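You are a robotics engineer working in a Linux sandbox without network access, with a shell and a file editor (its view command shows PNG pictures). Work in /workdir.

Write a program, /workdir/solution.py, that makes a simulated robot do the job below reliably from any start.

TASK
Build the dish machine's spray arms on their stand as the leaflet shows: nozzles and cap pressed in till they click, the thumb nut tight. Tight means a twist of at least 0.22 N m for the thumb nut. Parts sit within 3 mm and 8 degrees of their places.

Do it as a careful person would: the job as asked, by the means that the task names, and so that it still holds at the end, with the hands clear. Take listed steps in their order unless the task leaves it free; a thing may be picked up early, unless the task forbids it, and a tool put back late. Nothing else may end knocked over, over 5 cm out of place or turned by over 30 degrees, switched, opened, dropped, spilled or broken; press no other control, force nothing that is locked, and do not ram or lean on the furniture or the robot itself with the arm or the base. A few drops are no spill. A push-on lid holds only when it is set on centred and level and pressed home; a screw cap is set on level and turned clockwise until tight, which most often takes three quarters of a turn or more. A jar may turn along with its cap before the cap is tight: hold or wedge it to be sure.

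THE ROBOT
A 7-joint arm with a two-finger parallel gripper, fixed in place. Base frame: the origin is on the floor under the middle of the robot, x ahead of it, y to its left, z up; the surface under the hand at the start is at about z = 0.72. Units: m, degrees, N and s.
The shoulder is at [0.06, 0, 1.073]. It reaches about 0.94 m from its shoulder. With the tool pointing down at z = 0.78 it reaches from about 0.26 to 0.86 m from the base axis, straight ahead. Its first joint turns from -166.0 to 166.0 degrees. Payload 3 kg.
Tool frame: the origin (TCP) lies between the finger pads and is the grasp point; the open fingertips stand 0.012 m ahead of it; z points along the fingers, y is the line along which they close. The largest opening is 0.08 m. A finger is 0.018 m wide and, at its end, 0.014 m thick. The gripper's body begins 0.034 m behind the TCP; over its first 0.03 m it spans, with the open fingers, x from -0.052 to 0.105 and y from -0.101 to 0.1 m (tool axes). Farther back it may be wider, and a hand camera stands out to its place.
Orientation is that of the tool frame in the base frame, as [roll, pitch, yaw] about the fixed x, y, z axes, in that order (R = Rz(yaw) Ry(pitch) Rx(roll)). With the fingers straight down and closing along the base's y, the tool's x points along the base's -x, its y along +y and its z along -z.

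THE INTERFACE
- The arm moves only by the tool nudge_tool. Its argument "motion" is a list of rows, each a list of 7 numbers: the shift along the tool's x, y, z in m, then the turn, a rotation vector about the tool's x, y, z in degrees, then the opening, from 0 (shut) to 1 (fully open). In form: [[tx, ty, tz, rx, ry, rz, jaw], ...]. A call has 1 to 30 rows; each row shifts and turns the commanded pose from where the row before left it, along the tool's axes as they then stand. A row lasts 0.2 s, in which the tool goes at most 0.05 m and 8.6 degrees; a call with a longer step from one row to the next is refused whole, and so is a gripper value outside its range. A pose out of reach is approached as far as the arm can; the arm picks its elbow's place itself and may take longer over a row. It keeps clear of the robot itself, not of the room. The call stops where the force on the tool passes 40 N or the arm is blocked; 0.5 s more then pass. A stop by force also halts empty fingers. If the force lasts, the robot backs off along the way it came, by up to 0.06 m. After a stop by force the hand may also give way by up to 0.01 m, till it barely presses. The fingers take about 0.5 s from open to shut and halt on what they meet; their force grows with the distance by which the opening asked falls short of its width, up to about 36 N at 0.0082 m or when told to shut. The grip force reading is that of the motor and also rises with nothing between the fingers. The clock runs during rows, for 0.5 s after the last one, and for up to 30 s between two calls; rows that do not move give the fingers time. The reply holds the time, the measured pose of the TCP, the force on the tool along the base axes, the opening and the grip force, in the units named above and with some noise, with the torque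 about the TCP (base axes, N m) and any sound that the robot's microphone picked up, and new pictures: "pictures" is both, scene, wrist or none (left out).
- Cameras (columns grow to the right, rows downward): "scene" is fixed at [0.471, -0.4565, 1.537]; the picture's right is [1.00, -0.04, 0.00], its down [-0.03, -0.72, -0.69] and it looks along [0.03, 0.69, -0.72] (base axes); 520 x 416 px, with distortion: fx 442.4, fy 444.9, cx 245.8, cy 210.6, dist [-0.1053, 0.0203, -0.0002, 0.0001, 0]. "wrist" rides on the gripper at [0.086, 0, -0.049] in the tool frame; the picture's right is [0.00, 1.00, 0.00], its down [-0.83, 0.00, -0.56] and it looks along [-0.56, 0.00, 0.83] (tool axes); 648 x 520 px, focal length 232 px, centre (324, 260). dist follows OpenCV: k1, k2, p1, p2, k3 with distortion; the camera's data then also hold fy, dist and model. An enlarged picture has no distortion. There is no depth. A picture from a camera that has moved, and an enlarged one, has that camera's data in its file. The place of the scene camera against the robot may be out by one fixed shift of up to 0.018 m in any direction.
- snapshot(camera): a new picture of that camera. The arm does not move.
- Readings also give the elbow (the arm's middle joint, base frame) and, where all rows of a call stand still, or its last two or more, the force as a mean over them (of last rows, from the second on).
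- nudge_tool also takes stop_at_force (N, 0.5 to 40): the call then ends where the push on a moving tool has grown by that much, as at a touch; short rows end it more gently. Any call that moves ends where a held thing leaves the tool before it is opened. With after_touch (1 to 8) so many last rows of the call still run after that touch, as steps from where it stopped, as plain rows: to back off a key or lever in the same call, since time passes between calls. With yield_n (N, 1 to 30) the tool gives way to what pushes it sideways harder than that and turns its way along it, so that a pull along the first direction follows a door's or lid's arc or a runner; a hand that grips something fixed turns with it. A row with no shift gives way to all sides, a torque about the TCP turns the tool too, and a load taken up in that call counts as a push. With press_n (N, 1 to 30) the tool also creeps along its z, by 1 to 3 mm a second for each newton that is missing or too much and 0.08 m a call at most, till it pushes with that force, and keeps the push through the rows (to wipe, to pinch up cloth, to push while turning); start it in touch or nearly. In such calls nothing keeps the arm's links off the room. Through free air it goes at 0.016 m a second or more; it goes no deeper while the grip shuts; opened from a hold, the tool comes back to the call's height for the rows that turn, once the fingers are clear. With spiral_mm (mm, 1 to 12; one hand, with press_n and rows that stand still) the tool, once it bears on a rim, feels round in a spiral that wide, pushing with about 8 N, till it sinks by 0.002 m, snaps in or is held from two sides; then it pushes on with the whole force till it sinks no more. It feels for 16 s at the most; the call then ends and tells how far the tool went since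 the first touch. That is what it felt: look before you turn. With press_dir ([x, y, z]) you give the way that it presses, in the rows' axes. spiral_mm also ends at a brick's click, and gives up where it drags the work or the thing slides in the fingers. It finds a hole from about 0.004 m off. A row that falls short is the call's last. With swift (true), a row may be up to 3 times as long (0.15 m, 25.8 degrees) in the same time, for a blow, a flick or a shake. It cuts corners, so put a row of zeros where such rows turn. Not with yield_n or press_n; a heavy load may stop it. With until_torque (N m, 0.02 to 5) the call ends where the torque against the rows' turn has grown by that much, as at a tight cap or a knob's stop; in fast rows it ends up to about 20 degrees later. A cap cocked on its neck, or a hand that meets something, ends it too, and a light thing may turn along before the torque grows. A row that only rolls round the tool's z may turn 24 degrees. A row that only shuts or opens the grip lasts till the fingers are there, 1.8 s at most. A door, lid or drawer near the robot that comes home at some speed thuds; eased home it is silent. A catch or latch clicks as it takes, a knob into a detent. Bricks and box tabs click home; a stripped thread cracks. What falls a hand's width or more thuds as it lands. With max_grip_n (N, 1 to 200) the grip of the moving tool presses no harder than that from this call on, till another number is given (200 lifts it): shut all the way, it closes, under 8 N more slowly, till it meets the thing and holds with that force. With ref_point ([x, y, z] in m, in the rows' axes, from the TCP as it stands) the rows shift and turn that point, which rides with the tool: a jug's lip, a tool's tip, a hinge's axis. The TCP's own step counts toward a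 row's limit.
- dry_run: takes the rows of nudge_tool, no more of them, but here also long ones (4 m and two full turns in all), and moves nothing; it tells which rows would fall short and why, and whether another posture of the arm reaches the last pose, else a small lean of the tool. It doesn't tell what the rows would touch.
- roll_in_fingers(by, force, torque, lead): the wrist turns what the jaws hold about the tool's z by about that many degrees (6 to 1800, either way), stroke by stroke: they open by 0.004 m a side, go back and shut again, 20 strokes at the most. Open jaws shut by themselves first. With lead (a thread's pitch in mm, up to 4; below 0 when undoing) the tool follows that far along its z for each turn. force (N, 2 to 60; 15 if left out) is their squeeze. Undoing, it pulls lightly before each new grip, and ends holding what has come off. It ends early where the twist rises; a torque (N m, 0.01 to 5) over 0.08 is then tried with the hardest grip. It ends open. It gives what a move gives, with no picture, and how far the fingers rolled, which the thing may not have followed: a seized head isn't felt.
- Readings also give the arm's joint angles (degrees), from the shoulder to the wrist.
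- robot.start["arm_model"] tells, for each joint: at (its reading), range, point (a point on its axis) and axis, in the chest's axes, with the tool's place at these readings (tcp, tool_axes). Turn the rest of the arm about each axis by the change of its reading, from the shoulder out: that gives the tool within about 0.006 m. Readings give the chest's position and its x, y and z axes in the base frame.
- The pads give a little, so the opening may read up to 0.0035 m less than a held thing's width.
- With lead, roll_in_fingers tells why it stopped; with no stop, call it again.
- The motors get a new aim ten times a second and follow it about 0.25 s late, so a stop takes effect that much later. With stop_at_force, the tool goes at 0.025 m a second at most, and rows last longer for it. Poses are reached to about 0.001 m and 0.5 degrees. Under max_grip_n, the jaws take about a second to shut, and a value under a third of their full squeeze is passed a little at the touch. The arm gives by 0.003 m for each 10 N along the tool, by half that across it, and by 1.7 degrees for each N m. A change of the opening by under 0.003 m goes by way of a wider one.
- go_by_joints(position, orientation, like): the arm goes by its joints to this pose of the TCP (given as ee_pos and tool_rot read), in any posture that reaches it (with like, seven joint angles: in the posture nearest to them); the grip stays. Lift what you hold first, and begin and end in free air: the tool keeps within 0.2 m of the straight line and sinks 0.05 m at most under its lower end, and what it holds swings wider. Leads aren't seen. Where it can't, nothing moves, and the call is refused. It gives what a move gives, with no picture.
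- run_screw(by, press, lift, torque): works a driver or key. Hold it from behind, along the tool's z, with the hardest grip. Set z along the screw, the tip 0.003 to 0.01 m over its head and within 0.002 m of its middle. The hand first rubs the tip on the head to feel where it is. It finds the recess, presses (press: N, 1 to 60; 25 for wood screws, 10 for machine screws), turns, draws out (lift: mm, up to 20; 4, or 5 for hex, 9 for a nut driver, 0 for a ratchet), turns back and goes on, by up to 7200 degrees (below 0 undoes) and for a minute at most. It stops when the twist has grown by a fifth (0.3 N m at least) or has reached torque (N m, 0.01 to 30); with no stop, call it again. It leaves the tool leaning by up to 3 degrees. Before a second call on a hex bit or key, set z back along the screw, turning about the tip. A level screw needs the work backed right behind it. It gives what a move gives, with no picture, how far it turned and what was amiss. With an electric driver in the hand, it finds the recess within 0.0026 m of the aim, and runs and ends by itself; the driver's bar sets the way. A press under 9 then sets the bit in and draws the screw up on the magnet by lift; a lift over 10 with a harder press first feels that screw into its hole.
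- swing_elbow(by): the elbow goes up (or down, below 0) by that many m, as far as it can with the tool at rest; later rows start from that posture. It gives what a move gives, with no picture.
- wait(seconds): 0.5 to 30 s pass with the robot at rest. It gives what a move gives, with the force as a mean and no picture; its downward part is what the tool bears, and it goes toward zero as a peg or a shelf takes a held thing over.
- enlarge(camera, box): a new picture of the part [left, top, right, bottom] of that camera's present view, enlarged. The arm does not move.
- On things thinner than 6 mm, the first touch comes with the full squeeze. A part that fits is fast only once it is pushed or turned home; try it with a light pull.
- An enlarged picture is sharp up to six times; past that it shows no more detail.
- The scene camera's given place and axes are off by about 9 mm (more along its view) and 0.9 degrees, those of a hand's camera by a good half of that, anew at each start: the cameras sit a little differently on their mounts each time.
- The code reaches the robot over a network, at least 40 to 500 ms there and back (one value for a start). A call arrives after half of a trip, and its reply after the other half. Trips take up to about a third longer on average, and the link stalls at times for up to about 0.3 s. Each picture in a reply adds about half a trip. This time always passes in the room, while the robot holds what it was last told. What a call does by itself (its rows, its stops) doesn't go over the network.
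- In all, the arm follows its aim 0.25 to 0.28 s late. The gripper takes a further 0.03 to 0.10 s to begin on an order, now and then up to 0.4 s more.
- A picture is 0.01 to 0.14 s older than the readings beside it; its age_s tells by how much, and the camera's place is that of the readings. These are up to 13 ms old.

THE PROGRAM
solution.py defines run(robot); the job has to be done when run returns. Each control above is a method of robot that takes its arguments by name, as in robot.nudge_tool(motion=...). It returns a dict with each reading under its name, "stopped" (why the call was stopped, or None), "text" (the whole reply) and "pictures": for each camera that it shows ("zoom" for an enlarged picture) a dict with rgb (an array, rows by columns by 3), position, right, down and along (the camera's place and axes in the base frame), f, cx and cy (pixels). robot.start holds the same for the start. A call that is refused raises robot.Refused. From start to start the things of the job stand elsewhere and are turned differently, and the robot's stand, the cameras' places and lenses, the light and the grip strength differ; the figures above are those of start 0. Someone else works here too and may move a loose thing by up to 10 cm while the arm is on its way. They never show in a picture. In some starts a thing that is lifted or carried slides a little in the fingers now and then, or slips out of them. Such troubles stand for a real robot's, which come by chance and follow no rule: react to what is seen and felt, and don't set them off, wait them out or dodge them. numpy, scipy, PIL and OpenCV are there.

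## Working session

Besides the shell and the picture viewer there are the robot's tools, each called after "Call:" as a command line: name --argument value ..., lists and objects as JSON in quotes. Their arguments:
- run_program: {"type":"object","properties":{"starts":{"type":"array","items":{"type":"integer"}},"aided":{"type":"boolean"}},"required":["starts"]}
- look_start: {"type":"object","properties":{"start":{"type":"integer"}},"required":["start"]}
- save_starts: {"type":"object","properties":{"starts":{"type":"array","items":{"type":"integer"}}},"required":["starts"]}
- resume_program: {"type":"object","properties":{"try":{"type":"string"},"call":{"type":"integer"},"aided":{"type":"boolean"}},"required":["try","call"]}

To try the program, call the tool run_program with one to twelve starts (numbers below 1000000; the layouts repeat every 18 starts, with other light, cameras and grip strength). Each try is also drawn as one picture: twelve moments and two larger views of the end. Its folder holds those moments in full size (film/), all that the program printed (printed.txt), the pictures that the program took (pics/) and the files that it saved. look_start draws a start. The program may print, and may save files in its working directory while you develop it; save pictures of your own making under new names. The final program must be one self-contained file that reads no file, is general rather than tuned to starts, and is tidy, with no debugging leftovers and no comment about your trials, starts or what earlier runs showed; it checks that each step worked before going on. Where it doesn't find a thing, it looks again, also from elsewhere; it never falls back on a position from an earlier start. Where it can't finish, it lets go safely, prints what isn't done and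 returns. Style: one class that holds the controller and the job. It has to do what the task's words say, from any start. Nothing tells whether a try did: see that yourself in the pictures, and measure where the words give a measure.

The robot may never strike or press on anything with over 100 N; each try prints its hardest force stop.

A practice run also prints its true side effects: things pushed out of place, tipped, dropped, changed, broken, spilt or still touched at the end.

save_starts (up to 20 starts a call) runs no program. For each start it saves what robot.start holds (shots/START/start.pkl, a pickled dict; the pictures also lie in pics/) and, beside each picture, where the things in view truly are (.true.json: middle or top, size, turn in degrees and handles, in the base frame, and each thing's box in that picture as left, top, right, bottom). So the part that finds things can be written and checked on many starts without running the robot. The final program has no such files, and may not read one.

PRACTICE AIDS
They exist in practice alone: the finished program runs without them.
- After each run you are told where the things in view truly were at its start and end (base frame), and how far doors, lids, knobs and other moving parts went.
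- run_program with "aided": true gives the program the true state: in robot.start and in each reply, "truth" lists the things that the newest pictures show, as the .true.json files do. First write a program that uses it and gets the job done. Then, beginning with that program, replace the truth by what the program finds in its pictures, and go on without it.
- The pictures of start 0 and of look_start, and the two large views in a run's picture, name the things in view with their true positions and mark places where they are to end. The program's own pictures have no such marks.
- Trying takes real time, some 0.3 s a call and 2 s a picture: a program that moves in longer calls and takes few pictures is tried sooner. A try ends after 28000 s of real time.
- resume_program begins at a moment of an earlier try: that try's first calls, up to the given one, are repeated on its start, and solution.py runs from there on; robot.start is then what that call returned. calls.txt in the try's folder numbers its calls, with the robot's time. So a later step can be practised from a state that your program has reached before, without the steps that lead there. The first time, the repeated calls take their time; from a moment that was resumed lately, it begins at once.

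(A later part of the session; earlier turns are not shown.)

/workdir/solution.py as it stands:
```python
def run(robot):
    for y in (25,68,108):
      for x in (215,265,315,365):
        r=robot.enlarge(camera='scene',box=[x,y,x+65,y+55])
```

View /workdir/tmp/leaf.png

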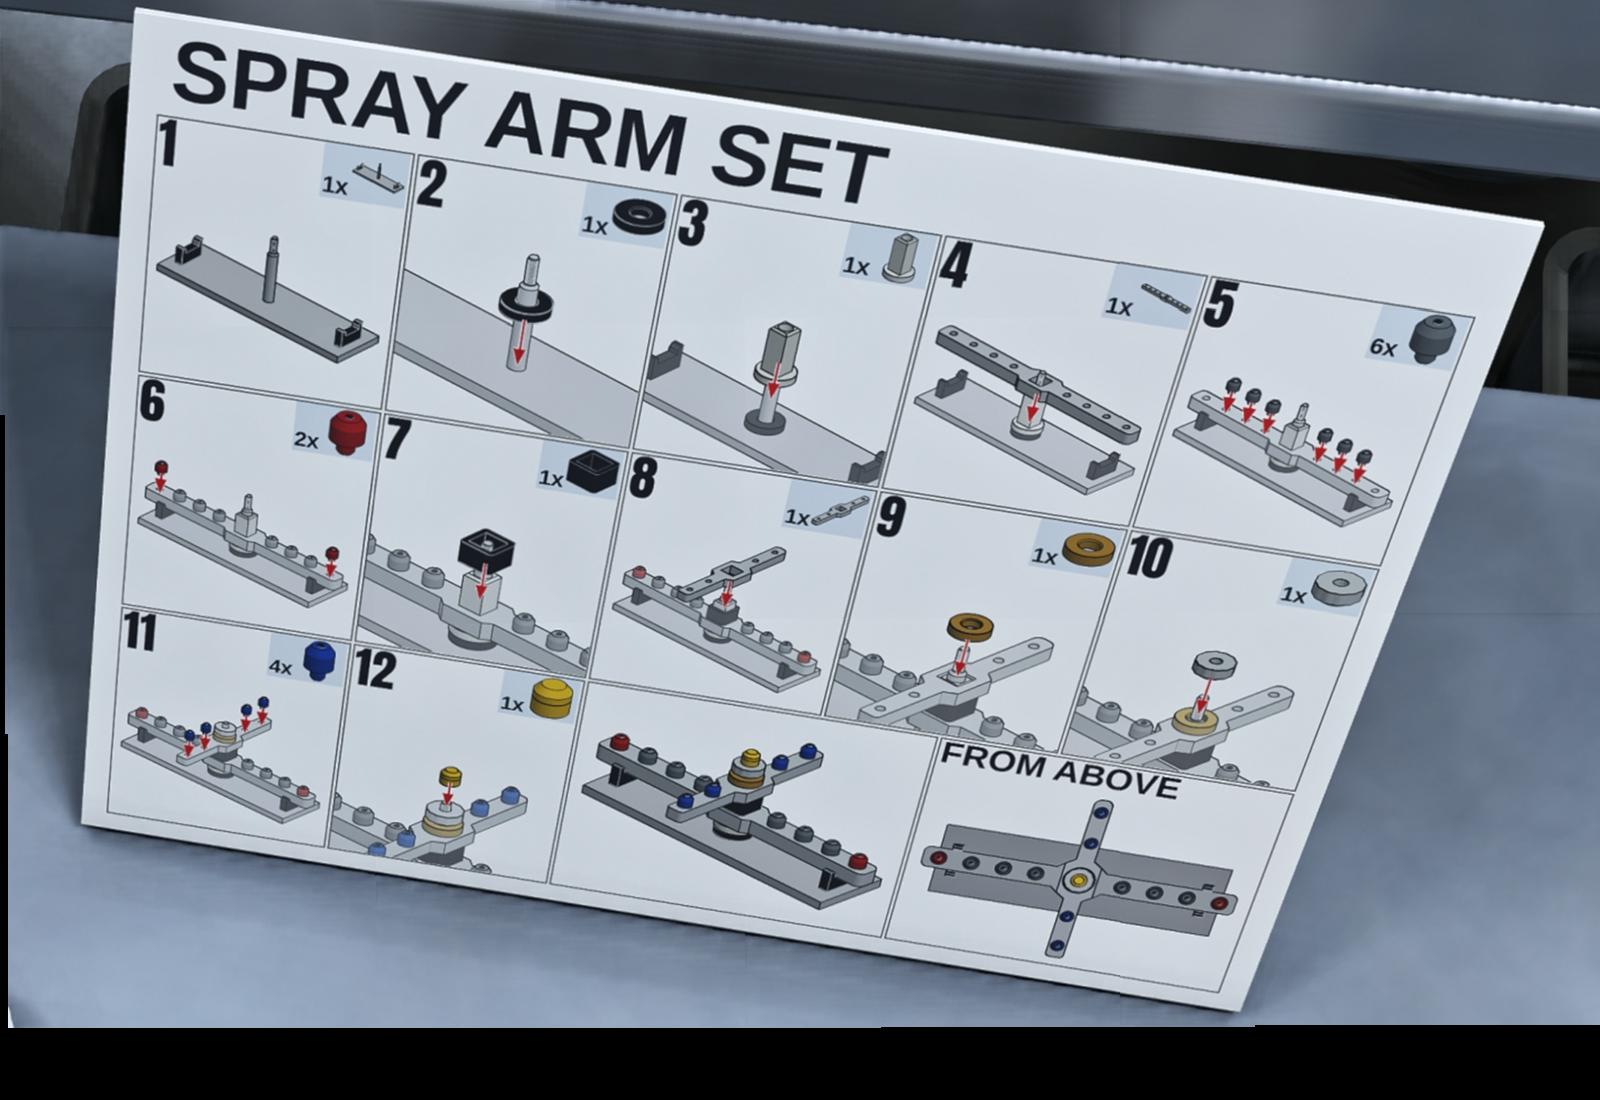

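```bash
cd /workdir; mkdir -p dev; cat > dev/base.py <<'E'
import numpy as np, cv2, pickle, time, os
from scipy.spatial.transform import Rotation as Rot
np.set_printoptions(precision=4,suppress=True,linewidth=160)
def down(yaw,tilt=0,roll=0):
    # yaw: direction of tool x (camera side) in the base frame
    return Rot.from_euler('z',yaw,degrees=True).as_matrix()@np.diag([1.,-1,-1])@Rot.from_euler('y',tilt,degrees=True).as_matrix()@Rot.from_euler('x',roll,degrees=True).as_matrix()
class B:
    def __init__(s,robot):
        s.r=robot; s.take(robot.start); s.jaw=1.0; s.log=[]
    def take(s,r):
        if 'ee_pos' in r:
            s.last=r; s.p=np.array(r['ee_pos']); s.R=Rot.from_euler('xyz',r['tool_rot'],degrees=True).as_matrix()
        return r
    def rows(s,p0,R0,p,R,step=0.045,turn=8.0):
        rv=Rot.from_matrix(R0.T@R).as_rotvec(degrees=True)
        n=max(1,int(np.ceil(max(np.linalg.norm(p-p0)/step,np.linalg.norm(rv)/turn))))
        out=[];Rc=R0
        for i in range(n):
            out.append([*map(float,Rc.T@(p-p0)/n),*map(float,rv/n),s.jaw]); Rc=Rc@Rot.from_rotvec(rv/n,degrees=True).as_matrix()
        return out
    def go(s,p,R=None,step=0.045,**k):
        R=s.R if R is None else R; p=np.array(p,float)
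        rows=s.rows(s.p,s.R,p,R,step)
        for i in range(0,len(rows),30):
            r=s.take(s.r.nudge_tool(motion=rows[i:i+30],**k))
        print('go',p,'err',(s.p-p)*1000,Rot.from_matrix(R.T@s.R).as_rotvec(degrees=True),r['stopped'],r['time_s'],r['joint angles'])
        return r
    def snap(s):
        r=s.r.snapshot(camera='wrist'); s.pic=r['pictures']['wrist']; s.log.append((s.p,s.R,s.pic)); return r
    def zoom(s,P,mag=6):
        c=s.pic; d=np.array(P)-c['position']; u=c['cx']+c['f']*d@c['right']/(d@c['along']); v=c['cy']+c['f']*d@c['down']/(d@c['along'])
        w,h=324/mag,260/mag
        u=np.clip(u,w,648-w); v=np.clip(v,h,520-h)
        r=s.r.enlarge(camera='wrist',box=[float(u-w),float(v-h),float(u+w),float(v+h)]); s.log.append((s.p,s.R,r['pictures']['zoom'])); return r
E
cat dev/base.py > solution.py; cat >> solution.py <<'E'
def run(robot):
    b=B(robot)
    print(os.getcwd(), robot.start.keys())
    P=dict(redup=(.611,.075,.732),redlie=(.588,.048,.729),grey=(.372,.248,.732),ring=(.222,.542,.733),hub=(.119,.518,.755),spacer=(.385,.703,.74),collar=(.305,.586,.733),cap=(.521,.629,.729))
    for n,p in P.items():
        p=np.array(p); az=np.degrees(np.arctan2(p[1],p[0]))+180
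        R=down(az)
        b.go([*b.p[:2],.92]); 
        q=p+R[:,0]*0.05
        b.go([*q[:2],.92],R)
        b.go([*q[:2],.83 if n in('hub','grey','cap') else .79],R)
        r=b.snap(); r=b.zoom(p,3 if n=='hub' else 6 if n[:3] in('red','gre','cap') else 4)
    print(r['text'],r.keys(),{k:v for k,v in r['pictures']['zoom'].items() if k!='rgb'},repr(b.pic['right'].tolist()), b.last['text'])
    pickle.dump(b.log,open('log.pkl','wb'))
E
```

```text
(no output)
```

Call:
run_program --starts '[14]' --aided true

```text
start 14: the program ran to its end; ended at 38 s after 40 calls; force stops 0; side effects: none; picture: runs/004_start14/film.png
truly, at the start (base frame, m): spindle stand middle [0.515, 0.428, 0.785], turned -48.0 degrees; thrust ring middle [0.222, 0.542, 0.733], turned 132.0 degrees; square hub middle [0.119, 0.518, 0.755], turned -23.0 degrees; long wash arm middle [0.393, 0.322, 0.73], turned -49.0 degrees; square spacer middle [0.385, 0.703, 0.74], turned -133.0 degrees; short rinse arm middle [0.17, 0.751, 0.734], turned 22.0 degrees; bronze collar middle [0.305, 0.586, 0.733], turned 43.0 degrees; spindle cap middle [0.521, 0.629, 0.729], turned 107.0 degrees; wash nozzle middle [0.828, 0.279, 0.732], turned -123.0 degrees; wash nozzle middle [0.769, 0.35, 0.729], turned -69.0 degrees; wash nozzle middle [0.761, 0.072, 0.732], turned -102.0 degrees; wash nozzle middle [0.372, 0.248, 0.732], turned -125.0 degrees; wash nozzle middle [0.796, 0.365, 0.732], turned 3.0 degrees; wash nozzle middle [0.676, 0.434, 0.732], turned 158.0 degrees; corner nozzle middle [0.588, 0.048, 0.729], turned -37.0 degrees; corner nozzle middle [0.611, 0.075, 0.732], turned -81.0 degrees
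truly, at the end (base frame, m): spindle stand middle [0.515, 0.428, 0.785], turned -48.0 degrees; thrust ring middle [0.222, 0.542, 0.733], turned 132.0 degrees; square hub middle [0.119, 0.518, 0.755], turned -23.0 degrees; long wash arm middle [0.393, 0.322, 0.73], turned -49.0 degrees; square spacer middle [0.385, 0.703, 0.74], turned -133.0 degrees; short rinse arm middle [0.17, 0.751, 0.734], turned 22.0 degrees; bronze collar middle [0.305, 0.586, 0.733], turned 43.0 degrees; thumb nut middle [0.158, 0.602, 0.736], turned 77.0 degrees; spindle cap middle [0.521, 0.629, 0.729], turned 107.0 degrees; wash nozzle middle [0.828, 0.279, 0.732], turned -123.0 degrees; wash nozzle middle [0.769, 0.35, 0.729], turned -69.0 degrees; wash nozzle middle [0.761, 0.072, 0.732], turned -102.0 degrees; wash nozzle middle [0.372, 0.248, 0.732], turned -125.0 degrees; wash nozzle middle [0.796, 0.365, 0.732], turned 3.0 degrees; wash nozzle middle [0.676, 0.434, 0.732], turned 158.0 degrees; corner nozzle middle [0.588, 0.048, 0.729], turned -37.0 degrees
7 0.79  ] err [0.1516 1.1692 0.4   ] [ 0.0001  0.1    -0.0737] None 18.9 [57.2, 26.4, 14.7, 132.3, -16.7, 23.0, 18.1]
go [0.2032 0.4969 0.92  ] err [-0.2 -0.4 -0.3] [ 0.  -0.1 -0. ] None 20.6 [51.3, 8.4, 22.6, 133.6, -5.1, 38.7, 9.8]
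go [0.1078 0.4693 0.92  ] err [-0.6051 -0.2694 -0.1   ] [ 0.0001 -0.2     0.0619] None 21.9 [55.5, 1.3, 28.7, 142.6, -1.2, 36.1, 8.1]
go [0.1078 0.4693 0.83  ] err [ 0.1949 -0.0694  1.    ] [-0.     -0.      0.0619] None 22.9 [57.7, 15.8, 24.1, 142.4, -15.8, 24.0, 18.5]
go [0.108  0.4692 0.92  ] err [ 1.6  0.3 -1.3] [-0.1    -0.2    -0.0002] None 24.5 [53.1, 1.6, 30.8, 142.5, -1.2, 35.9, 7.8]
go [0.361  0.6591 0.92  ] err [-1.3831 -0.7458 -1.1   ] [0.1993 0.4003 0.1919] None 26.5 [54.1, 41.5, 15.1, 81.4, -11.8, 59.1, 10.7]
go [0.361  0.6591 0.79  ] err [0.1169 0.7542 2.2   ] [-0.1004 -0.0996 -0.4075] None 27.8 [55.2, 53.3, 13.2, 80.5, -14.3, 47.8, 11.2]
go [0.3611 0.6599 0.92  ] err [-1.  -0.6 -3.2] [-0.1  0.   0. ] None 29.5 [53.6, 41.5, 15.6, 81.9, -11.9, 58.1, 10.1]
go [0.2819 0.5416 0.92  ] err [ 1.8843 -0.5478  2.4   ] [-0.0001  0.1     0.104 ] None 31.1 [49.0, 18.3, 19.1, 118.9, -8.5, 44.1, 10.9]
go [0.2819 0.5416 0.79  ] err [-0.8157  1.1522 -1.6   ] [-0.    -0.     0.104] None 32.6 [52.8, 34.2, 14.3, 117.8, -16.3, 29.8, 16.5]
go [0.2811 0.5428 0.92  ] err [-0.7 -0.3  1. ] [ 0.  -0.2  0. ] None 34.3 [48.5, 18.5, 20.0, 119.1, -9.1, 43.7, 11.7]
go [0.4891 0.5905 0.92  ] err [ 1.0947 -0.1938 -0.5   ] [ 0.1006  0.2998 -0.2352] None 36.0 [44.4, 42.5, 12.9, 79.1, -10.1, 59.9, 8.6]
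go [0.4891 0.5905 0.83  ] err [-0.8053  1.1062  1.    ] [ 0.0005 -0.2     0.2651] None 37.0 [45.2, 49.8, 11.7, 80.2, -11.5, 50.9, 9.9]
6.00 times; it has an f, cx and cy of its own dict_keys(['stopped', 'text', '6.00 times; it has an f, cx and cy of its own', 'truth', 'pictures']) {'position': array([0.4323, 0.5249, 0.8792]), 'right': array([-0.7674,  0.6412,  0.0002]), 'down': array([0.5289, 0.6327, 0.5656]), 'along': array([ 0.3625,  0.4342, -0.8247]), 'f': 1392.1, 'cx': 334.2, 'cy': 67.2, 'age_s': 0.024} [-0.7675, 0.6411, 0.0] time_s: 37.0
ee_pos: [0.4883, 0.5916, 0.831]
tool_rot: [180.0, 0.2, -129.9]
ft_force: [-0.6, 0.9, 1.0]
wrist_torque: [0.01, -0.04, 0.02]
width: 0.0801
grasp_force: 0.1
joint angles: [45.2, 49.8, 11.7, 80.2, -11.5, 50.9, 9.9]
elbow: [0.2537, 0.2191, 1.2129]
joints allow a turn about the tool's z of: [130.0, -240.0]
chest position: [-0.0, -0.0001, 1.0731]
chest axes: [[1.0, 0.0, 0.0001], [0.0, 1.0, 0.0], [-0.0001, 0.0, 1.0]]
```

```bash
cd /workdir; ls runs/004_start14 runs/004_start14/pics; head -14 runs/004_start14/printed.txt; cat > dev/mont.py <<'E'
import cv2,numpy as np,sys
def mont(files,out,cols=3,scale=1.0,label=True):
    ims=[cv2.imread(f) if isinstance(f,str) else f for f in files]
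    h=max(i.shape[0] for i in ims); w=max(i.shape[1] for i in ims)
    rows=(len(ims)+cols-1)//cols
    can=np.zeros((rows*h,cols*w,3),np.uint8)
    for k,i in enumerate(ims):
        can[k//cols*h:k//cols*h+i.shape[0],k%cols*w:k%cols*w+i.shape[1]]=i
        if label and isinstance(files[k],str): cv2.putText(can,files[k].split('/')[-1][:-4],(k%cols*w+5,k//cols*h+int(18/scale)),0,.6/scale,(0,255,255),max(1,int(1.5/scale)))
    if scale!=1: can=cv2.resize(can,None,fx=scale,fy=scale,interpolation=cv2.INTER_AREA)
    cv2.imwrite(out,can)
if __name__=='__main__':
    mont(sys.argv[3:],'/workdir/tmp/m.png',int(sys.argv[1]),float(sys.argv[2]))
E
python3 dev/mont.py 3 0.8 runs/004_start14/pics/*zoom.png runs/004_start14/pics/0[0]*_wrist.png
```

```text
runs/004_start14:
calls.txt
film
film.png
log.pkl
pics
printed.txt
solution.py

runs/004_start14/pics:
000_scene.json
000_scene.png
000_wrist.json
000_wrist.png
004_wrist.json
004_wrist.png
005_zoom.json
005_zoom.png
010_wrist.json
010_wrist.png
011_zoom.json
011_zoom.png
016_wrist.json
016_wrist.png
017_zoom.json
017_zoom.png
022_wrist.json
022_wrist.png
023_zoom.json
023_zoom.png
028_wrist.json
028_wrist.png
029_zoom.json
029_zoom.png
033_wrist.json
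033_wrist.png
035_zoom.json
035_zoom.png
039_wrist.json
039_wrist.png
040_zoom.json
040_zoom.png
045_wrist.json
045_wrist.png
046_zoom.json
046_zoom.png
/workdir/runs/004_start14 dict_keys(['stopped', 'text', 'time_s', 'ee_pos', 'tool_rot', 'ft_force', 'wrist_torque', 'width', 'grasp_force', 'joint angles', 'elbow', 'chest position', 'chest axes', 'truth', 'pictures', 'arm_model'])
go [0.4395 0.2066 0.92  ] err [-0.3 -0.9  0.7] [-0.   0.1  0. ] None 1.4 [27.2, -4.8, 1.3, 149.8, 0.2, 35.1, 28.3]
go [0.5614 0.0689 0.92  ] err [ 0.0275 -0.6082 -0.7   ] [-0.1996  0.2004 -0.2016] None 3.1 [16.3, 6.4, -8.5, 135.5, 1.8, 38.4, -0.7]
go [0.5614 0.0689 0.79  ] err [0.7275 1.4918 1.1   ] [ 0.2    -0.3    -0.0015] None 4.4 [14.6, 24.3, -5.7, 135.0, 6.0, 20.6, -3.2]
go [0.5621 0.0704 0.92  ] err [-0.7  0.2 -0.5] [-0.     -0.2     0.0007] None 6.3 [16.3, 6.2, -8.2, 136.0, 1.1, 37.4, 0.3]
go [0.5382 0.0439 0.92  ] err [ 0.6342  0.8681 -0.8   ] [-0.1003  0.1999  0.167 ] None 7.1 [14.8, 2.8, -9.5, 140.5, 0.9, 37.0, 0.1]
go [0.5382 0.0439 0.79  ] err [ 0.5342 -1.7319  0.5   ] [-0.1001  0.1999  0.067 ] None 8.4 [14.3, 22.0, -7.8, 139.6, 9.2, 19.0, -6.3]
go [0.5387 0.0422 0.92  ] err [-1.7  1.1 -0.8] [ 0.0998 -0.2001  0.0998] None 10.1 [17.1, 2.4, -11.8, 141.0, 0.9, 36.6, 0.1]
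go [0.3304 0.2203 0.92  ] err [-0.0975  0.035   0.2   ] [ 0.4     0.1    -0.0103] None 12.4 [34.5, -18.7, 5.4, 164.4, 2.4, 34.3, 3.9]
go [0.3304 0.2203 0.83  ] err [ 0.5025 -0.065   0.    ] [-0.2    -0.0002  0.0901] None 13.7 [33.3, 0.5, 5.8, 165.0, 0.6, 14.5, 4.9]
go [0.3309 0.2202 0.92  ] err [-0.7 -0.5 -0.7] [-0.0001 -0.0997 -0.1003] None 15.4 [34.0, -18.8, 5.8, 164.8, 3.8, 33.8, 2.7]
go [0.203  0.4957 0.92  ] err [-0.1484 -0.1308  1.1   ] [ 0.1002  0.0998 -0.1738] None 17.6 [50.0, 8.2, 23.8, 133.6, -5.3, 39.1, 9.9]
go [0.203  0.4957 0.79  ] err [0.1516 1.1692 0.4   ] [ 0.0001  0.1    -0.0737] None 18.9 [57.2, 26.4, 14.7, 132.3, -16.7, 23.0, 18.1]
go [0.2032 0.4969 0.92  ] err [-0.2 -0.4 -0.3] [ 0.  -0.1 -0. ] None 20.6 [51.3, 8.4, 22.6, 133.6, -5.1, 38.7, 9.8]
```

View /workdir/tmp/m.png

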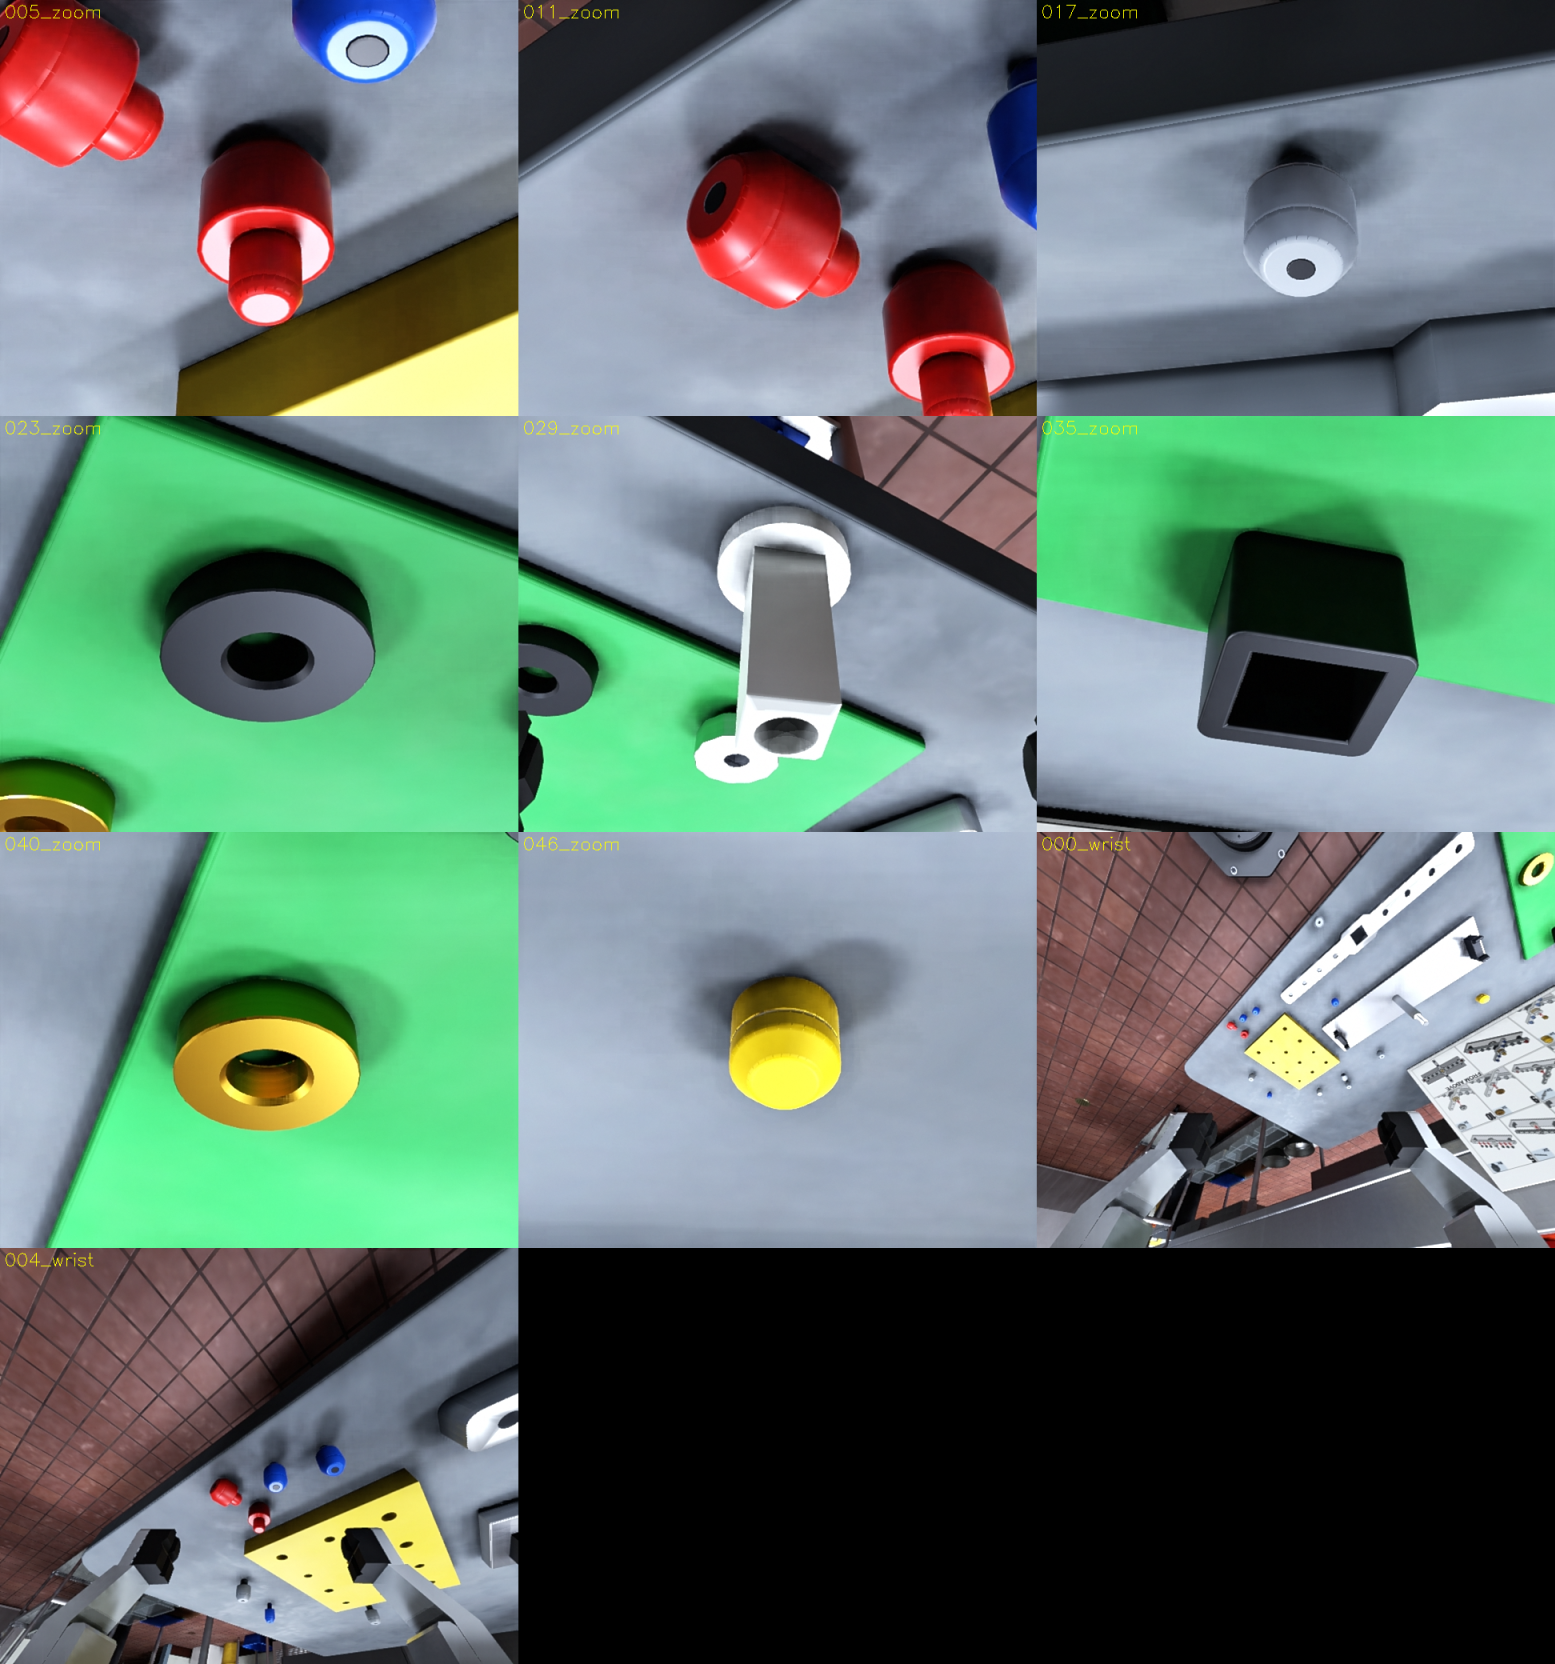

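```bash
cd /workdir; python3 - <<'E'
s=open('dev/base.py').read()
s=s.replace("s.jaw=1.0; s.log=[]","s.jaw=1.0; s.log=[]; s.cp,s.cR=s.p,s.R")
s=s.replace("rows=s.rows(s.p,s.R,p,R,step)","rows=s.rows(s.cp,s.cR,p,R,step); s.cp,s.cR=p,R").replace("R=s.R if R is None","R=s.cR if R is None")
s+='''    def szoom(s,P,mag=6):
        c=s.r.start['pictures']['scene']; d=np.array(P)-c['position']; x=d@c['right']/(d@c['along']); y=d@c['down']/(d@c['along']); k=1+c['dist'][0]*(x*x+y*y)
        u=c['cx']+c['f']*x*k; v=c['cy']+c['f']*y*k
        w,h=260/mag,208/mag
        u=np.clip(u,w,520-w); v=np.clip(v,h,416-h)
        r=s.r.enlarge(camera='scene',box=[float(u-w),float(v-h),float(u+w),float(v+h)]); s.log.append((s.p,s.R,r['pictures']['zoom'])); return r
    def look(s,P,yaw,dist,tilt=0,off=20,mag=1):
        R=down(yaw,tilt); a=np.radians(off)
        p=np.array(P)-R@(np.array([.086,0,-.049])+dist*np.array([-np.sin(a),0,np.cos(a)]))
        s.go(p,R); s.r.wait(seconds=.5)
        s.pic=dict(position=s.p+s.R@[.086,0,-.049],right=s.R[:,1],down=s.R@[-.8272,0,-.5619],along=s.R@[-.5619,0,.8272],f=232.1,cx=324,cy=260)
        return s.zoom(P,mag) if mag>1 else s.snap()
'''
open('dev/base.py','w').write(s)
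E
cat dev/base.py > solution.py; cat >> solution.py <<'E'
def run(robot):
    b=B(robot); t0=time.time()
    c=robot.start['pictures']['scene']; print(c['position'],c['along'])
    P=np.array([.45,-.25,1.0]); d=c['position']-P; az=np.degrees(np.arctan2(d[1],d[0])); el=np.degrees(np.arctan2(d[2],np.hypot(*d[:2]))); print(az,el)
    for R in (down(az-90,0,-el),down(az-90,0,el),down(az,el),down(az,-el),down(az+180,el),down(az+180,-el)):
        if abs(R[:,2]@d)>.2: continue
        b.go(P,down(180)); b.jaw=.25
        b.go(P,R); b.szoom(P-R[:,2]*.1,1.7); b.szoom(P-R[:,2]*.03,4)
    print(time.time()-t0)
    b.jaw=1
    b.go(P,down(180))
    Y=(.43,-.31,.735)
    for yaw,tilt in ((180,0),(90,0),(135,25),(180,-25),(180,30),(225,-20),(270,0),(270,25)):
        b.look(Y,yaw,.26,tilt,mag=2.2)
    print(time.time()-t0)
    pickle.dump(b.log,open('log.pkl','wb'))
    print(robot.dry_run(motion=[[0,0,0,0,0,170,1],[.7,0,0,0,0,0,1]]))
E
```

```text
(no output)
```

Call:
run_program --starts '[8]' --aided true

```text
start 8: the program ran to its end; ended at 55 s after 38 calls; force stops 0; side effects: none; picture: runs/005_start8/film.png
truly, at the start (base frame, m): spindle stand middle [0.458, 0.005, 0.785], turned -90.0 degrees; thrust ring middle [0.25, 0.298, 0.725], turned -173.0 degrees; square hub middle [0.275, 0.399, 0.758], turned -71.0 degrees; long wash arm middle [0.301, 0.026, 0.73], turned -90.0 degrees; square spacer middle [0.527, 0.347, 0.74], turned 46.0 degrees; short rinse arm middle [0.445, 0.424, 0.736], turned -1.0 degrees; bronze collar middle [0.593, 0.339, 0.732], turned -64.0 degrees; thumb nut middle [0.412, 0.266, 0.736], turned -88.0 degrees; spindle cap middle [0.622, 0.197, 0.729], turned -27.0 degrees; wash nozzle middle [0.558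, -0.304, 0.732], turned 87.0 degrees; wash nozzle middle [0.547, -0.419, 0.732], turned 143.0 degrees; wash nozzle middle [0.359, -0.175, 0.732], turned 116.0 degrees; wash nozzle middle [0.469, -0.46, 0.732], turned -147.0 degrees; wash nozzle middle [0.256, -0.199, 0.732], turned -136.0 degrees; wash nozzle middle [0.567, -0.249, 0.732], turned -52.0 degrees; corner nozzle middle [0.299, -0.227, 0.732], turned 104.0 degrees
truly, at the end (base frame, m): spindle stand middle [0.458, 0.005, 0.785], turned -90.0 degrees; thrust ring middle [0.25, 0.298, 0.725], turned -173.0 degrees; square hub middle [0.275, 0.399, 0.758], turned -71.0 degrees; long wash arm middle [0.301, 0.026, 0.73], turned -90.0 degrees; short rinse arm middle [0.445, 0.424, 0.736], turned -1.0 degrees; thumb nut middle [0.412, 0.266, 0.736], turned -88.0 degrees; wash nozzle middle [0.558, -0.304, 0.732], turned 87.0 degrees; wash nozzle middle [0.547, -0.419, 0.732], turned 143.0 degrees; wash nozzle middle [0.359, -0.175, 0.732], turned 116.0 degrees; wash nozzle middle [0.469, -0.46, 0.732], turned -147.0 degrees; wash nozzle middle [0.256, -0.199, 0.732], turned -136.0 degrees; wash nozzle middle [0.567, -0.249, 0.732], turned -52.0 degrees; corner nozzle middle [0.299, -0.227, 0.732], turned 104.0 degrees; corner nozzle middle [0.62, -0.152, 0.732], turned -74.0 degrees; rinse nozzle middle [0.61, -0.251, 0.732], turned -59.0 degrees; rinse nozzle middle [0.262, -0.307, 0.732], turned -123.0 degrees
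 0.2007 0.2711] None 52.9 [-40.7, -4.6, 10.7, 153.0, -50.6, 27.3, -74.8]
42.002923011779785
{'stopped': None, 'text': 'every row is in reach', 'every row is in reach': '', 'truth': [{'name': 'spindle stand', 'centre': [0.458, 0.005, 0.785], 'size': [0.34, 0.1, 0.131], 'yaw': -90.0, 'tilt': 0, 'foot_top_z': [0.72, 0.851]}, {'name': 'thrust ring', 'centre': [0.25, 0.298, 0.725], 'size': [0.044, 0.044, 0.01], 'yaw': -173.0, 'tilt': 0, 'foot_top_z': [0.72, 0.73]}, {'name': 'square hub', 'centre': [0.275, 0.399, 0.758], 'size': [0.046, 0.046, 0.069], 'yaw': -71.0, 'tilt': 11, 'foot_top_z': [0.719, 0.798]}, {'name': 'long wash arm', 'centre': [0.301, 0.026, 0.73], 'size': [0.376, 0.044, 0.02], 'yaw': -90.0, 'tilt': 0, 'foot_top_z': [0.72, 0.74]}, {'name': 'square spacer', 'centre': [0.527, 0.347, 0.74], 'size': [0.036, 0.036, 0.024], 'yaw': 46.0, 'tilt': 0, 'foot_top_z': [0.728, 0.752]}, {'name': 'short rinse arm', 'centre': [0.445, 0.424, 0.736], 'size': [0.236, 0.044, 0.016], 'yaw': -1.0, 'tilt': 0, 'foot_top_z': [0.728, 0.744]}, {'name': 'bronze collar', 'centre': [0.593, 0.339, 0.732], 'size': [0.038, 0.038, 0.01], 'yaw': -64.0, 'tilt': 22, 'foot_top_z': [0.717, 0.746]}, {'name': 'thumb nut', 'centre': [0.412, 0.266, 0.736], 'size': [0.036, 0.036, 0.016], 'yaw': -88.0, 'tilt': 0, 'foot_top_z': [0.728, 0.744]}, {'name': 'spindle cap', 'centre': [0.622, 0.197, 0.729], 'size': [0.019, 0.019, 0.017], 'yaw': -27.0, 'tilt': 0, 'foot_top_z': [0.72, 0.737]}, {'name': 'wash nozzle', 'centre': [0.558, -0.304, 0.732], 'size': [0.019, 0.019, 0.024], 'yaw': 87.0, 'tilt': 0, 'foot_top_z': [0.72, 0.744]}, {'name': 'wash nozzle', 'centre': [0.547, -0.419, 0.732], 'size': [0.019, 0.019, 0.024], 'yaw': 143.0, 'tilt': 0, 'foot_top_z': [0.72, 0.744]}, {'name': 'wash nozzle', 'centre': [0.359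, -0.175, 0.732], 'size': [0.019, 0.019, 0.024], 'yaw': 116.0, 'tilt': 0, 'foot_top_z': [0.72, 0.744]}, {'name': 'wash nozzle', 'centre': [0.469, -0.46, 0.732], 'size': [0.019, 0.019, 0.024], 'yaw': -147.0, 'tilt': 0, 'foot_top_z': [0.72, 0.744]}, {'name': 'wash nozzle', 'centre': [0.256, -0.199, 0.732], 'size': [0.019, 0.019, 0.024], 'yaw': -136.0, 'tilt': 0, 'foot_top_z': [0.72, 0.744]}, {'name': 'wash nozzle', 'centre': [0.567, -0.249, 0.732], 'size': [0.019, 0.019, 0.024], 'yaw': -52.0, 'tilt': 0, 'foot_top_z': [0.72, 0.744]}, {'name': 'corner nozzle', 'centre': [0.299, -0.227, 0.732], 'size': [0.019, 0.019, 0.024], 'yaw': 104.0, 'tilt': 0, 'foot_top_z': [0.72, 0.744]}], 'pictures': {}}
```

```bash
cd /workdir; python3 dev/mont.py 4 0.7 runs/005_start8/pics/*zoom.png; head -14 runs/005_start8/printed.txt
```

```text
[ 0.1235 -0.8336  1.2876] [ 0.3451  0.7869 -0.5116]
-119.22520352810764 23.271238175712067
go [ 0.45 -0.25  1.  ] err [-1.3 -0.8  0.8] [-0.2     0.2     0.0003] None 1.5 [-22.5, -9.2, -10.2, 140.0, -2.0, 49.3, -31.3]
go [ 0.45 -0.25  1.  ] err [ 0.2 -0.2  0.6] [0.1288 0.0296 0.0687] None 3.4 [-26.1, -7.6, 0.4, 139.2, -29.3, 53.7, 22.3]
go [ 0.45 -0.25  1.  ] err [0.3 0.1 0.1] [ 0.1001  0.0999 -0.1001] None 6.2 [-22.3, -9.1, -10.2, 140.1, -2.3, 48.9, -31.0]
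go [ 0.45 -0.25  1.  ] err [0.3 0.  0.5] [-0.1714  0.0295 -0.2986] None 8.9 [-18.6, -7.6, -7.0, 139.0, -30.2, 54.3, -67.3]
go [ 0.45 -0.25  1.  ] err [-0.2  0.   0.4] [0.0997 0.1003 0.3999] None 12.6 [-21.7, -9.2, -10.8, 140.2, -2.4, 48.9, -30.4]
go [ 0.45 -0.25  1.  ] err [ 0.  -0.5 -0.2] [-0.1309 -0.029   0.1605] None 16.6 [-34.9, -7.8, 9.0, 139.5, -28.1, 52.8, 111.4]
14.78122615814209
go [ 0.45 -0.25  1.  ] err [0.  0.  0.1] [ 0.001  0.3   -0.4  ] None 21.7 [-20.1, -9.1, -12.4, 140.0, -2.8, 49.2, -30.9]
go [ 0.4271 -0.31    0.9303] err [-0.4748  0.1    -0.7201] [ 0.0003  0.3    -0.1   ] None 23.1 [-23.2, 1.4, -17.0, 140.3, 0.5, 38.6, -40.7]
go [ 0.43   -0.3071  0.9303] err [-0.3     0.5748 -0.6201] [0.0998 0.1002 0.1999] None 28.2 [-21.5, 1.4, -18.1, 140.3, 0.7, 38.5, 50.0]
go [ 0.4865 -0.3665  0.9133] err [0.3059 0.1941 0.7436] [ 0.1422 -0.1001 -0.0906] None 32.3 [-32.1, 27.8, -10.3, 101.4, 5.9, 76.2, -0.1]
go [ 0.3448 -0.31    0.9108] err [ 0.297   0.     -0.1839] [ 0.2    -0.3     0.0005] None 36.8 [-33.3, -7.1, -13.6, 157.4, 55.7, 20.0, -98.4]
```

View /workdir/tmp/m.png

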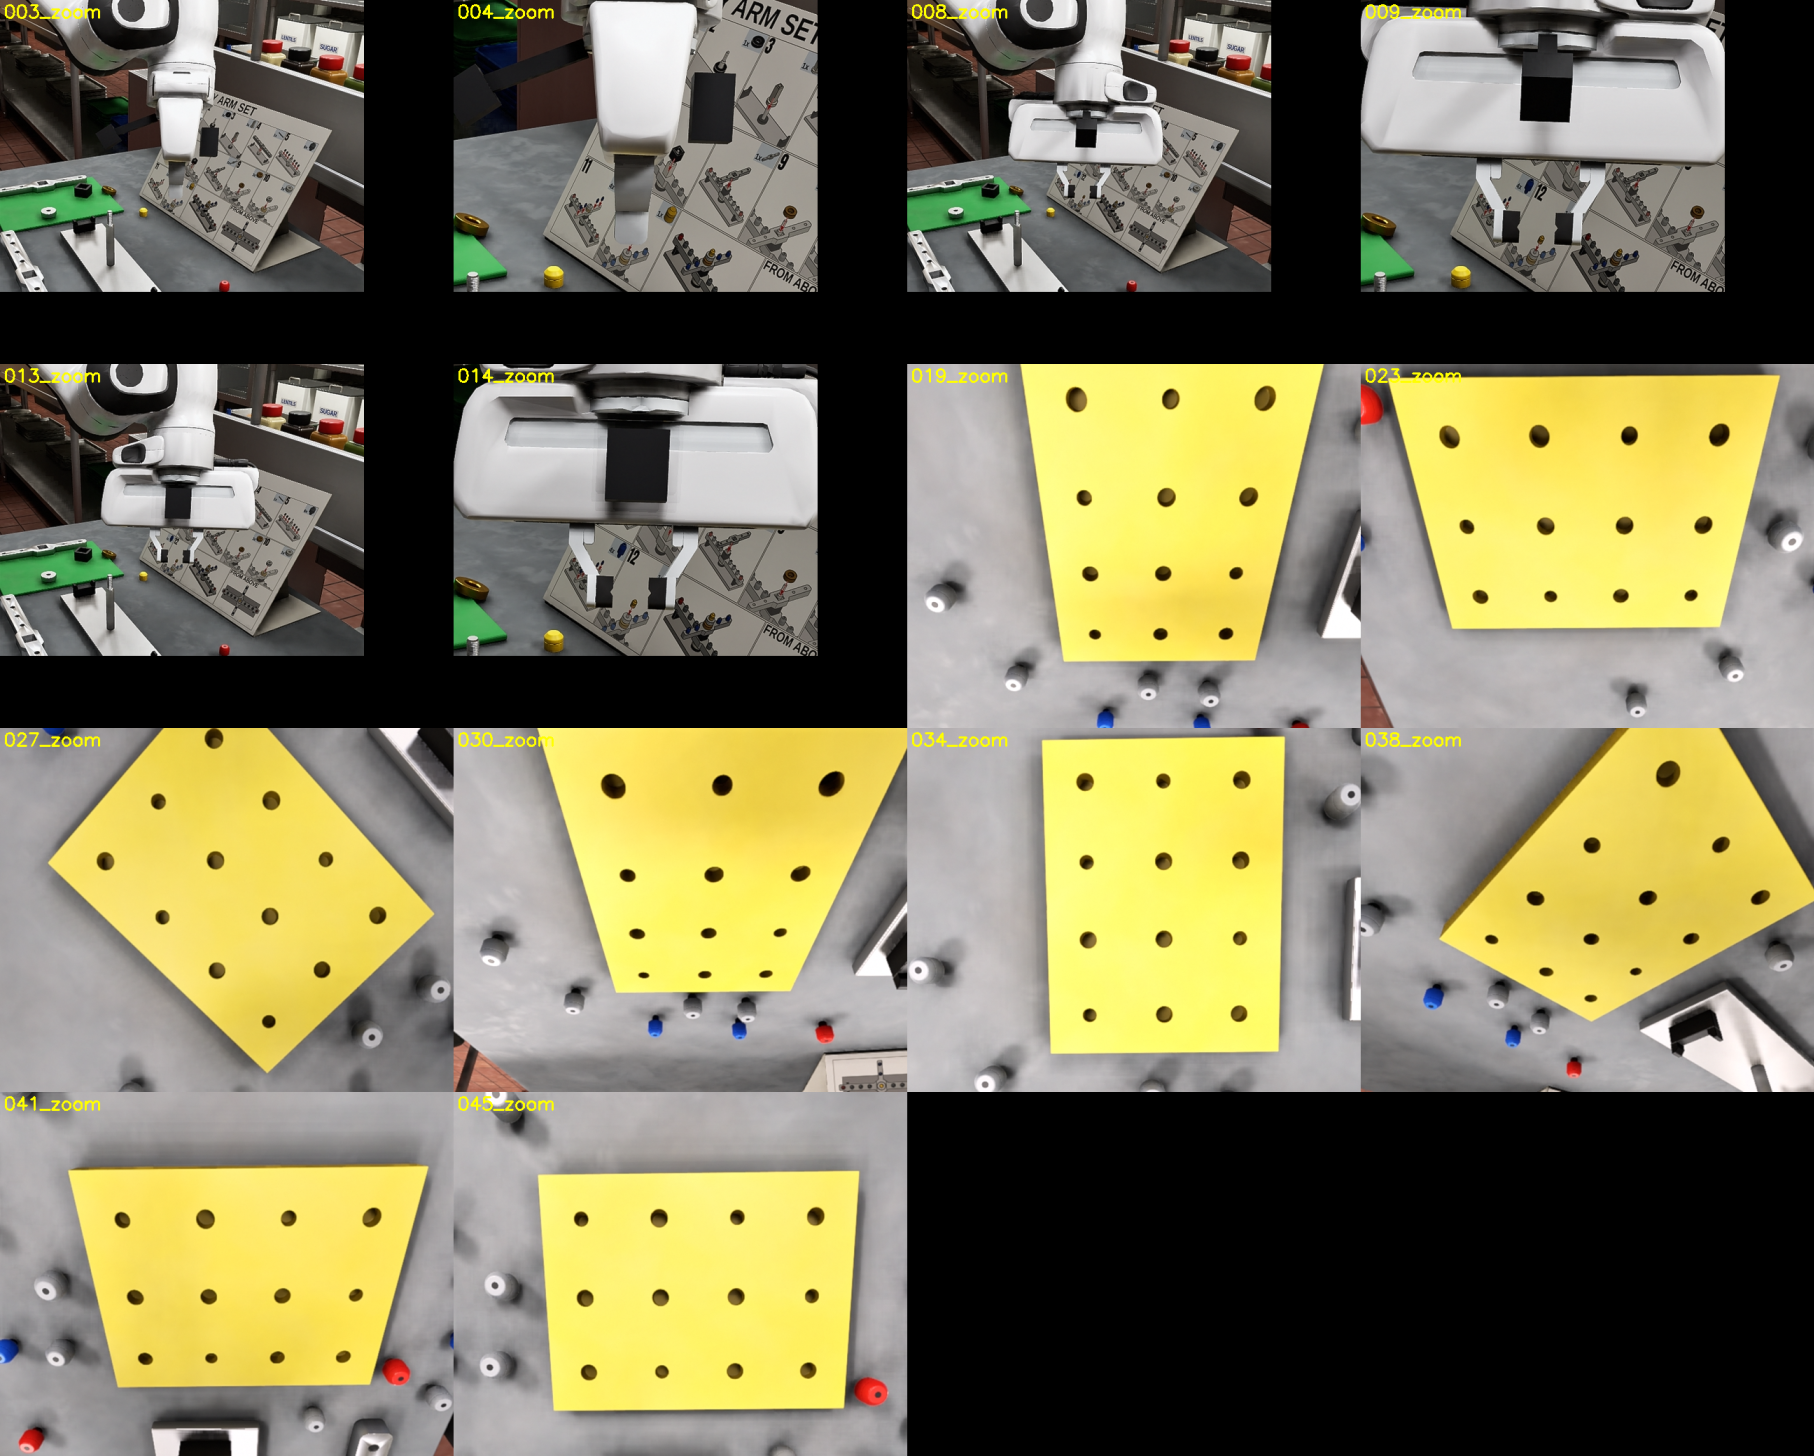

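```bash
cd /workdir; cat > dev/hand.py <<'E'
import pickle,numpy as np,cv2
L=pickle.load(open('runs/005_start8/log.pkl','rb'))
out=[]
for i,ax in ((1,0),(3,1)):
    p,R,c=L[i]
    a,z=np.meshgrid(np.arange(-110,110,.25)/1000,np.arange(-140,40,.25)/1000)
    P=p+a[...,None]*R[:,ax]+z[...,None]*R[:,2]; d=P-c['position']
    u=c['cx']+c['f']*(d@c['right'])/(d@c['along']); v=c['cy']+c['f']*(d@c['down'])/(d@c['along'])
    im=cv2.remap(c['rgb'][...,::-1].copy(),u.astype('f'),v.astype('f'),cv2.INTER_CUBIC)
    im=(255*(im/255.)**.6).astype(np.uint8)
    for k in range(0,880,40):
        im[::4,k]=(0,255,255); 
        if k%80==40: cv2.putText(im,str(k//4-110),(k,12),0,.4,(0,255,255))
    for k in range(0,720,40): im[k,::4]=(0,255,255); cv2.putText(im,str(k//4-140),(0,k),0,.4,(0,255,255))
    out.append(im)
cv2.imwrite('tmp/m.png',np.hstack(out))
E
python3 dev/hand.py
cat > dev/cal.py <<'E'
import pickle,numpy as np,cv2
from scipy.optimize import least_squares
from scipy.spatial.transform import Rotation as Rot
np.set_printoptions(precision=3,suppress=True,linewidth=160)
L=pickle.load(open('runs/005_start8/log.pkl','rb'))[6:]
obs=[];pts=[]
for k,(p,R,c) in enumerate(L):
    Rc=np.array([c['right'],c['down'],c['along']]).T
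    print(R.T@(c['position']-p)*1000,Rot.from_matrix(R.T@Rc).as_euler('xyz',degrees=True),c['f'],c['cx'],c['cy'])
    hsv=cv2.cvtColor(c['rgb'],cv2.COLOR_RGB2HSV)
    m=((hsv[...,0]>20)&(hsv[...,0]<38)&(hsv[...,1]>80)&(hsv[...,2]>200)).astype(np.uint8)
    cs,h=cv2.findContours(m,cv2.RETR_CCOMP,cv2.CHAIN_APPROX_NONE)
    for cc,hh in zip(cs,h[0]):
        if hh[3]>=0 and len(cc)>20:
            (u,v),_,_=cv2.fitEllipse(cc)
            d=Rc@[(u-c['cx'])/c['f'],(v-c['cy'])/c['f'],1]; P=c['position']+d*(0.735-c['position'][2])/d[2]
            j=[i for i,q in enumerate(pts) if np.linalg.norm(q-P)<.022]
            if not j: pts.append(P); j=[len(pts)-1]
            obs.append((k,j[0],u,v))
print(len(pts),len(obs))
def res(x,ff):
    out=[]
    for k,j,u,v in obs:
        c=L[k][2]; Rc=np.array([c['right'],c['down'],c['along']]).T
        d=(Rc@Rot.from_rotvec(x[3:6]).as_matrix()).T@(x[10+3*j:13+3*j]-c['position']-Rc@x[:3])
        xy=d[:2]/d[2]; xy=xy*(1+ff*x[6]+ff*x[7]*(xy@xy))
        out+=[c['cx']+ff*x[8]+c['f']*xy[0]-u,c['cy']+ff*x[9]+c['f']*xy[1]-v]
    return np.array(out)
for ff in (0,1):
    s=least_squares(res,np.r_[np.zeros(10),np.ravel(pts)],args=(ff,))
    print(s.x[:3]*1000,np.degrees(s.x[3:6]),s.x[6:10],s.fun.std())
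    print(s.x[10:].reshape(-1,3).T*1000)
    r=s.fun.reshape(-1,2); print(np.array([r[[o[0]==k for o in obs]].mean(0) for k in range(len(L))]).T)
E
python3 dev/cal.py
```

```text
[ 85.26    0.048 -49.454] [-34.244   0.     89.968] 510.5 324.2 385.6
[ 85.289   0.616 -49.352] [-34.123  -0.005  89.767] 510.5 322.7 386.8
[ 85.525   0.651 -48.721] [-34.176   0.043  90.147] 510.5 323.8 389.8
[ 85.086  -0.371 -48.846] [-33.918   0.245  90.181] 510.5 322.6 391.3
[ 85.81    0.122 -49.417] [-34.377   0.071  89.83 ] 510.5 321.9 388.7
[ 85.737  -0.753 -49.218] [-34.153   0.175  90.19 ] 510.5 322.7 388.9
[ 86.384  -0.78  -48.952] [-34.473  -0.092  90.029] 510.5 326.0 386.9
[ 86.483  -0.655 -48.269] [-34.588   0.061  89.922] 510.5 321.4 385.6
12 95
[-5.638 -1.732  3.052] [ 0.116 -0.121  0.62 ] [ 24.635 -23.197 -12.347   2.394] 0.23335232528335625
[[ 502.885  503.054  503.224  450.264  449.914  450.092  396.88   397.066  397.287  344.098  343.853  344.292]
 [-347.755 -294.787 -241.806 -241.653 -347.577 -294.563 -347.416 -294.411 -241.468 -294.236 -347.216 -241.246]
 [ 735.674  735.823  736.01   736.099  735.656  735.807  735.763  735.91   736.101  735.989  735.761  736.086]]
[[ 0.094 -0.294  0.365 -0.044 -0.429  0.131  0.119  0.119]
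 [ 0.194 -0.089 -0.148  0.03   0.194  0.124 -0.341  0.019]]
[-5.878 -1.594  2.349] [-0.035 -0.175  0.511] [ 0.003 -0.002 -1.26   1.662] 0.2273946049812986
[[ 502.964  503.001  503.069  450.115  449.984  450.048  396.963  397.052  397.162  344.076  343.909  344.154]
 [-347.603 -294.637 -241.67  -241.637 -347.514 -294.521 -347.46  -294.474 -241.551 -294.396 -347.383 -241.397]
 [ 735.642  735.803  735.959  736.064  735.654  735.81   735.75   735.903  736.058  735.933  735.69   736.002]]
[[ 0.091 -0.268  0.345 -0.032 -0.452  0.137  0.113  0.095]
 [ 0.192 -0.086 -0.155  0.037  0.176  0.116 -0.332  0.04 ]]
```

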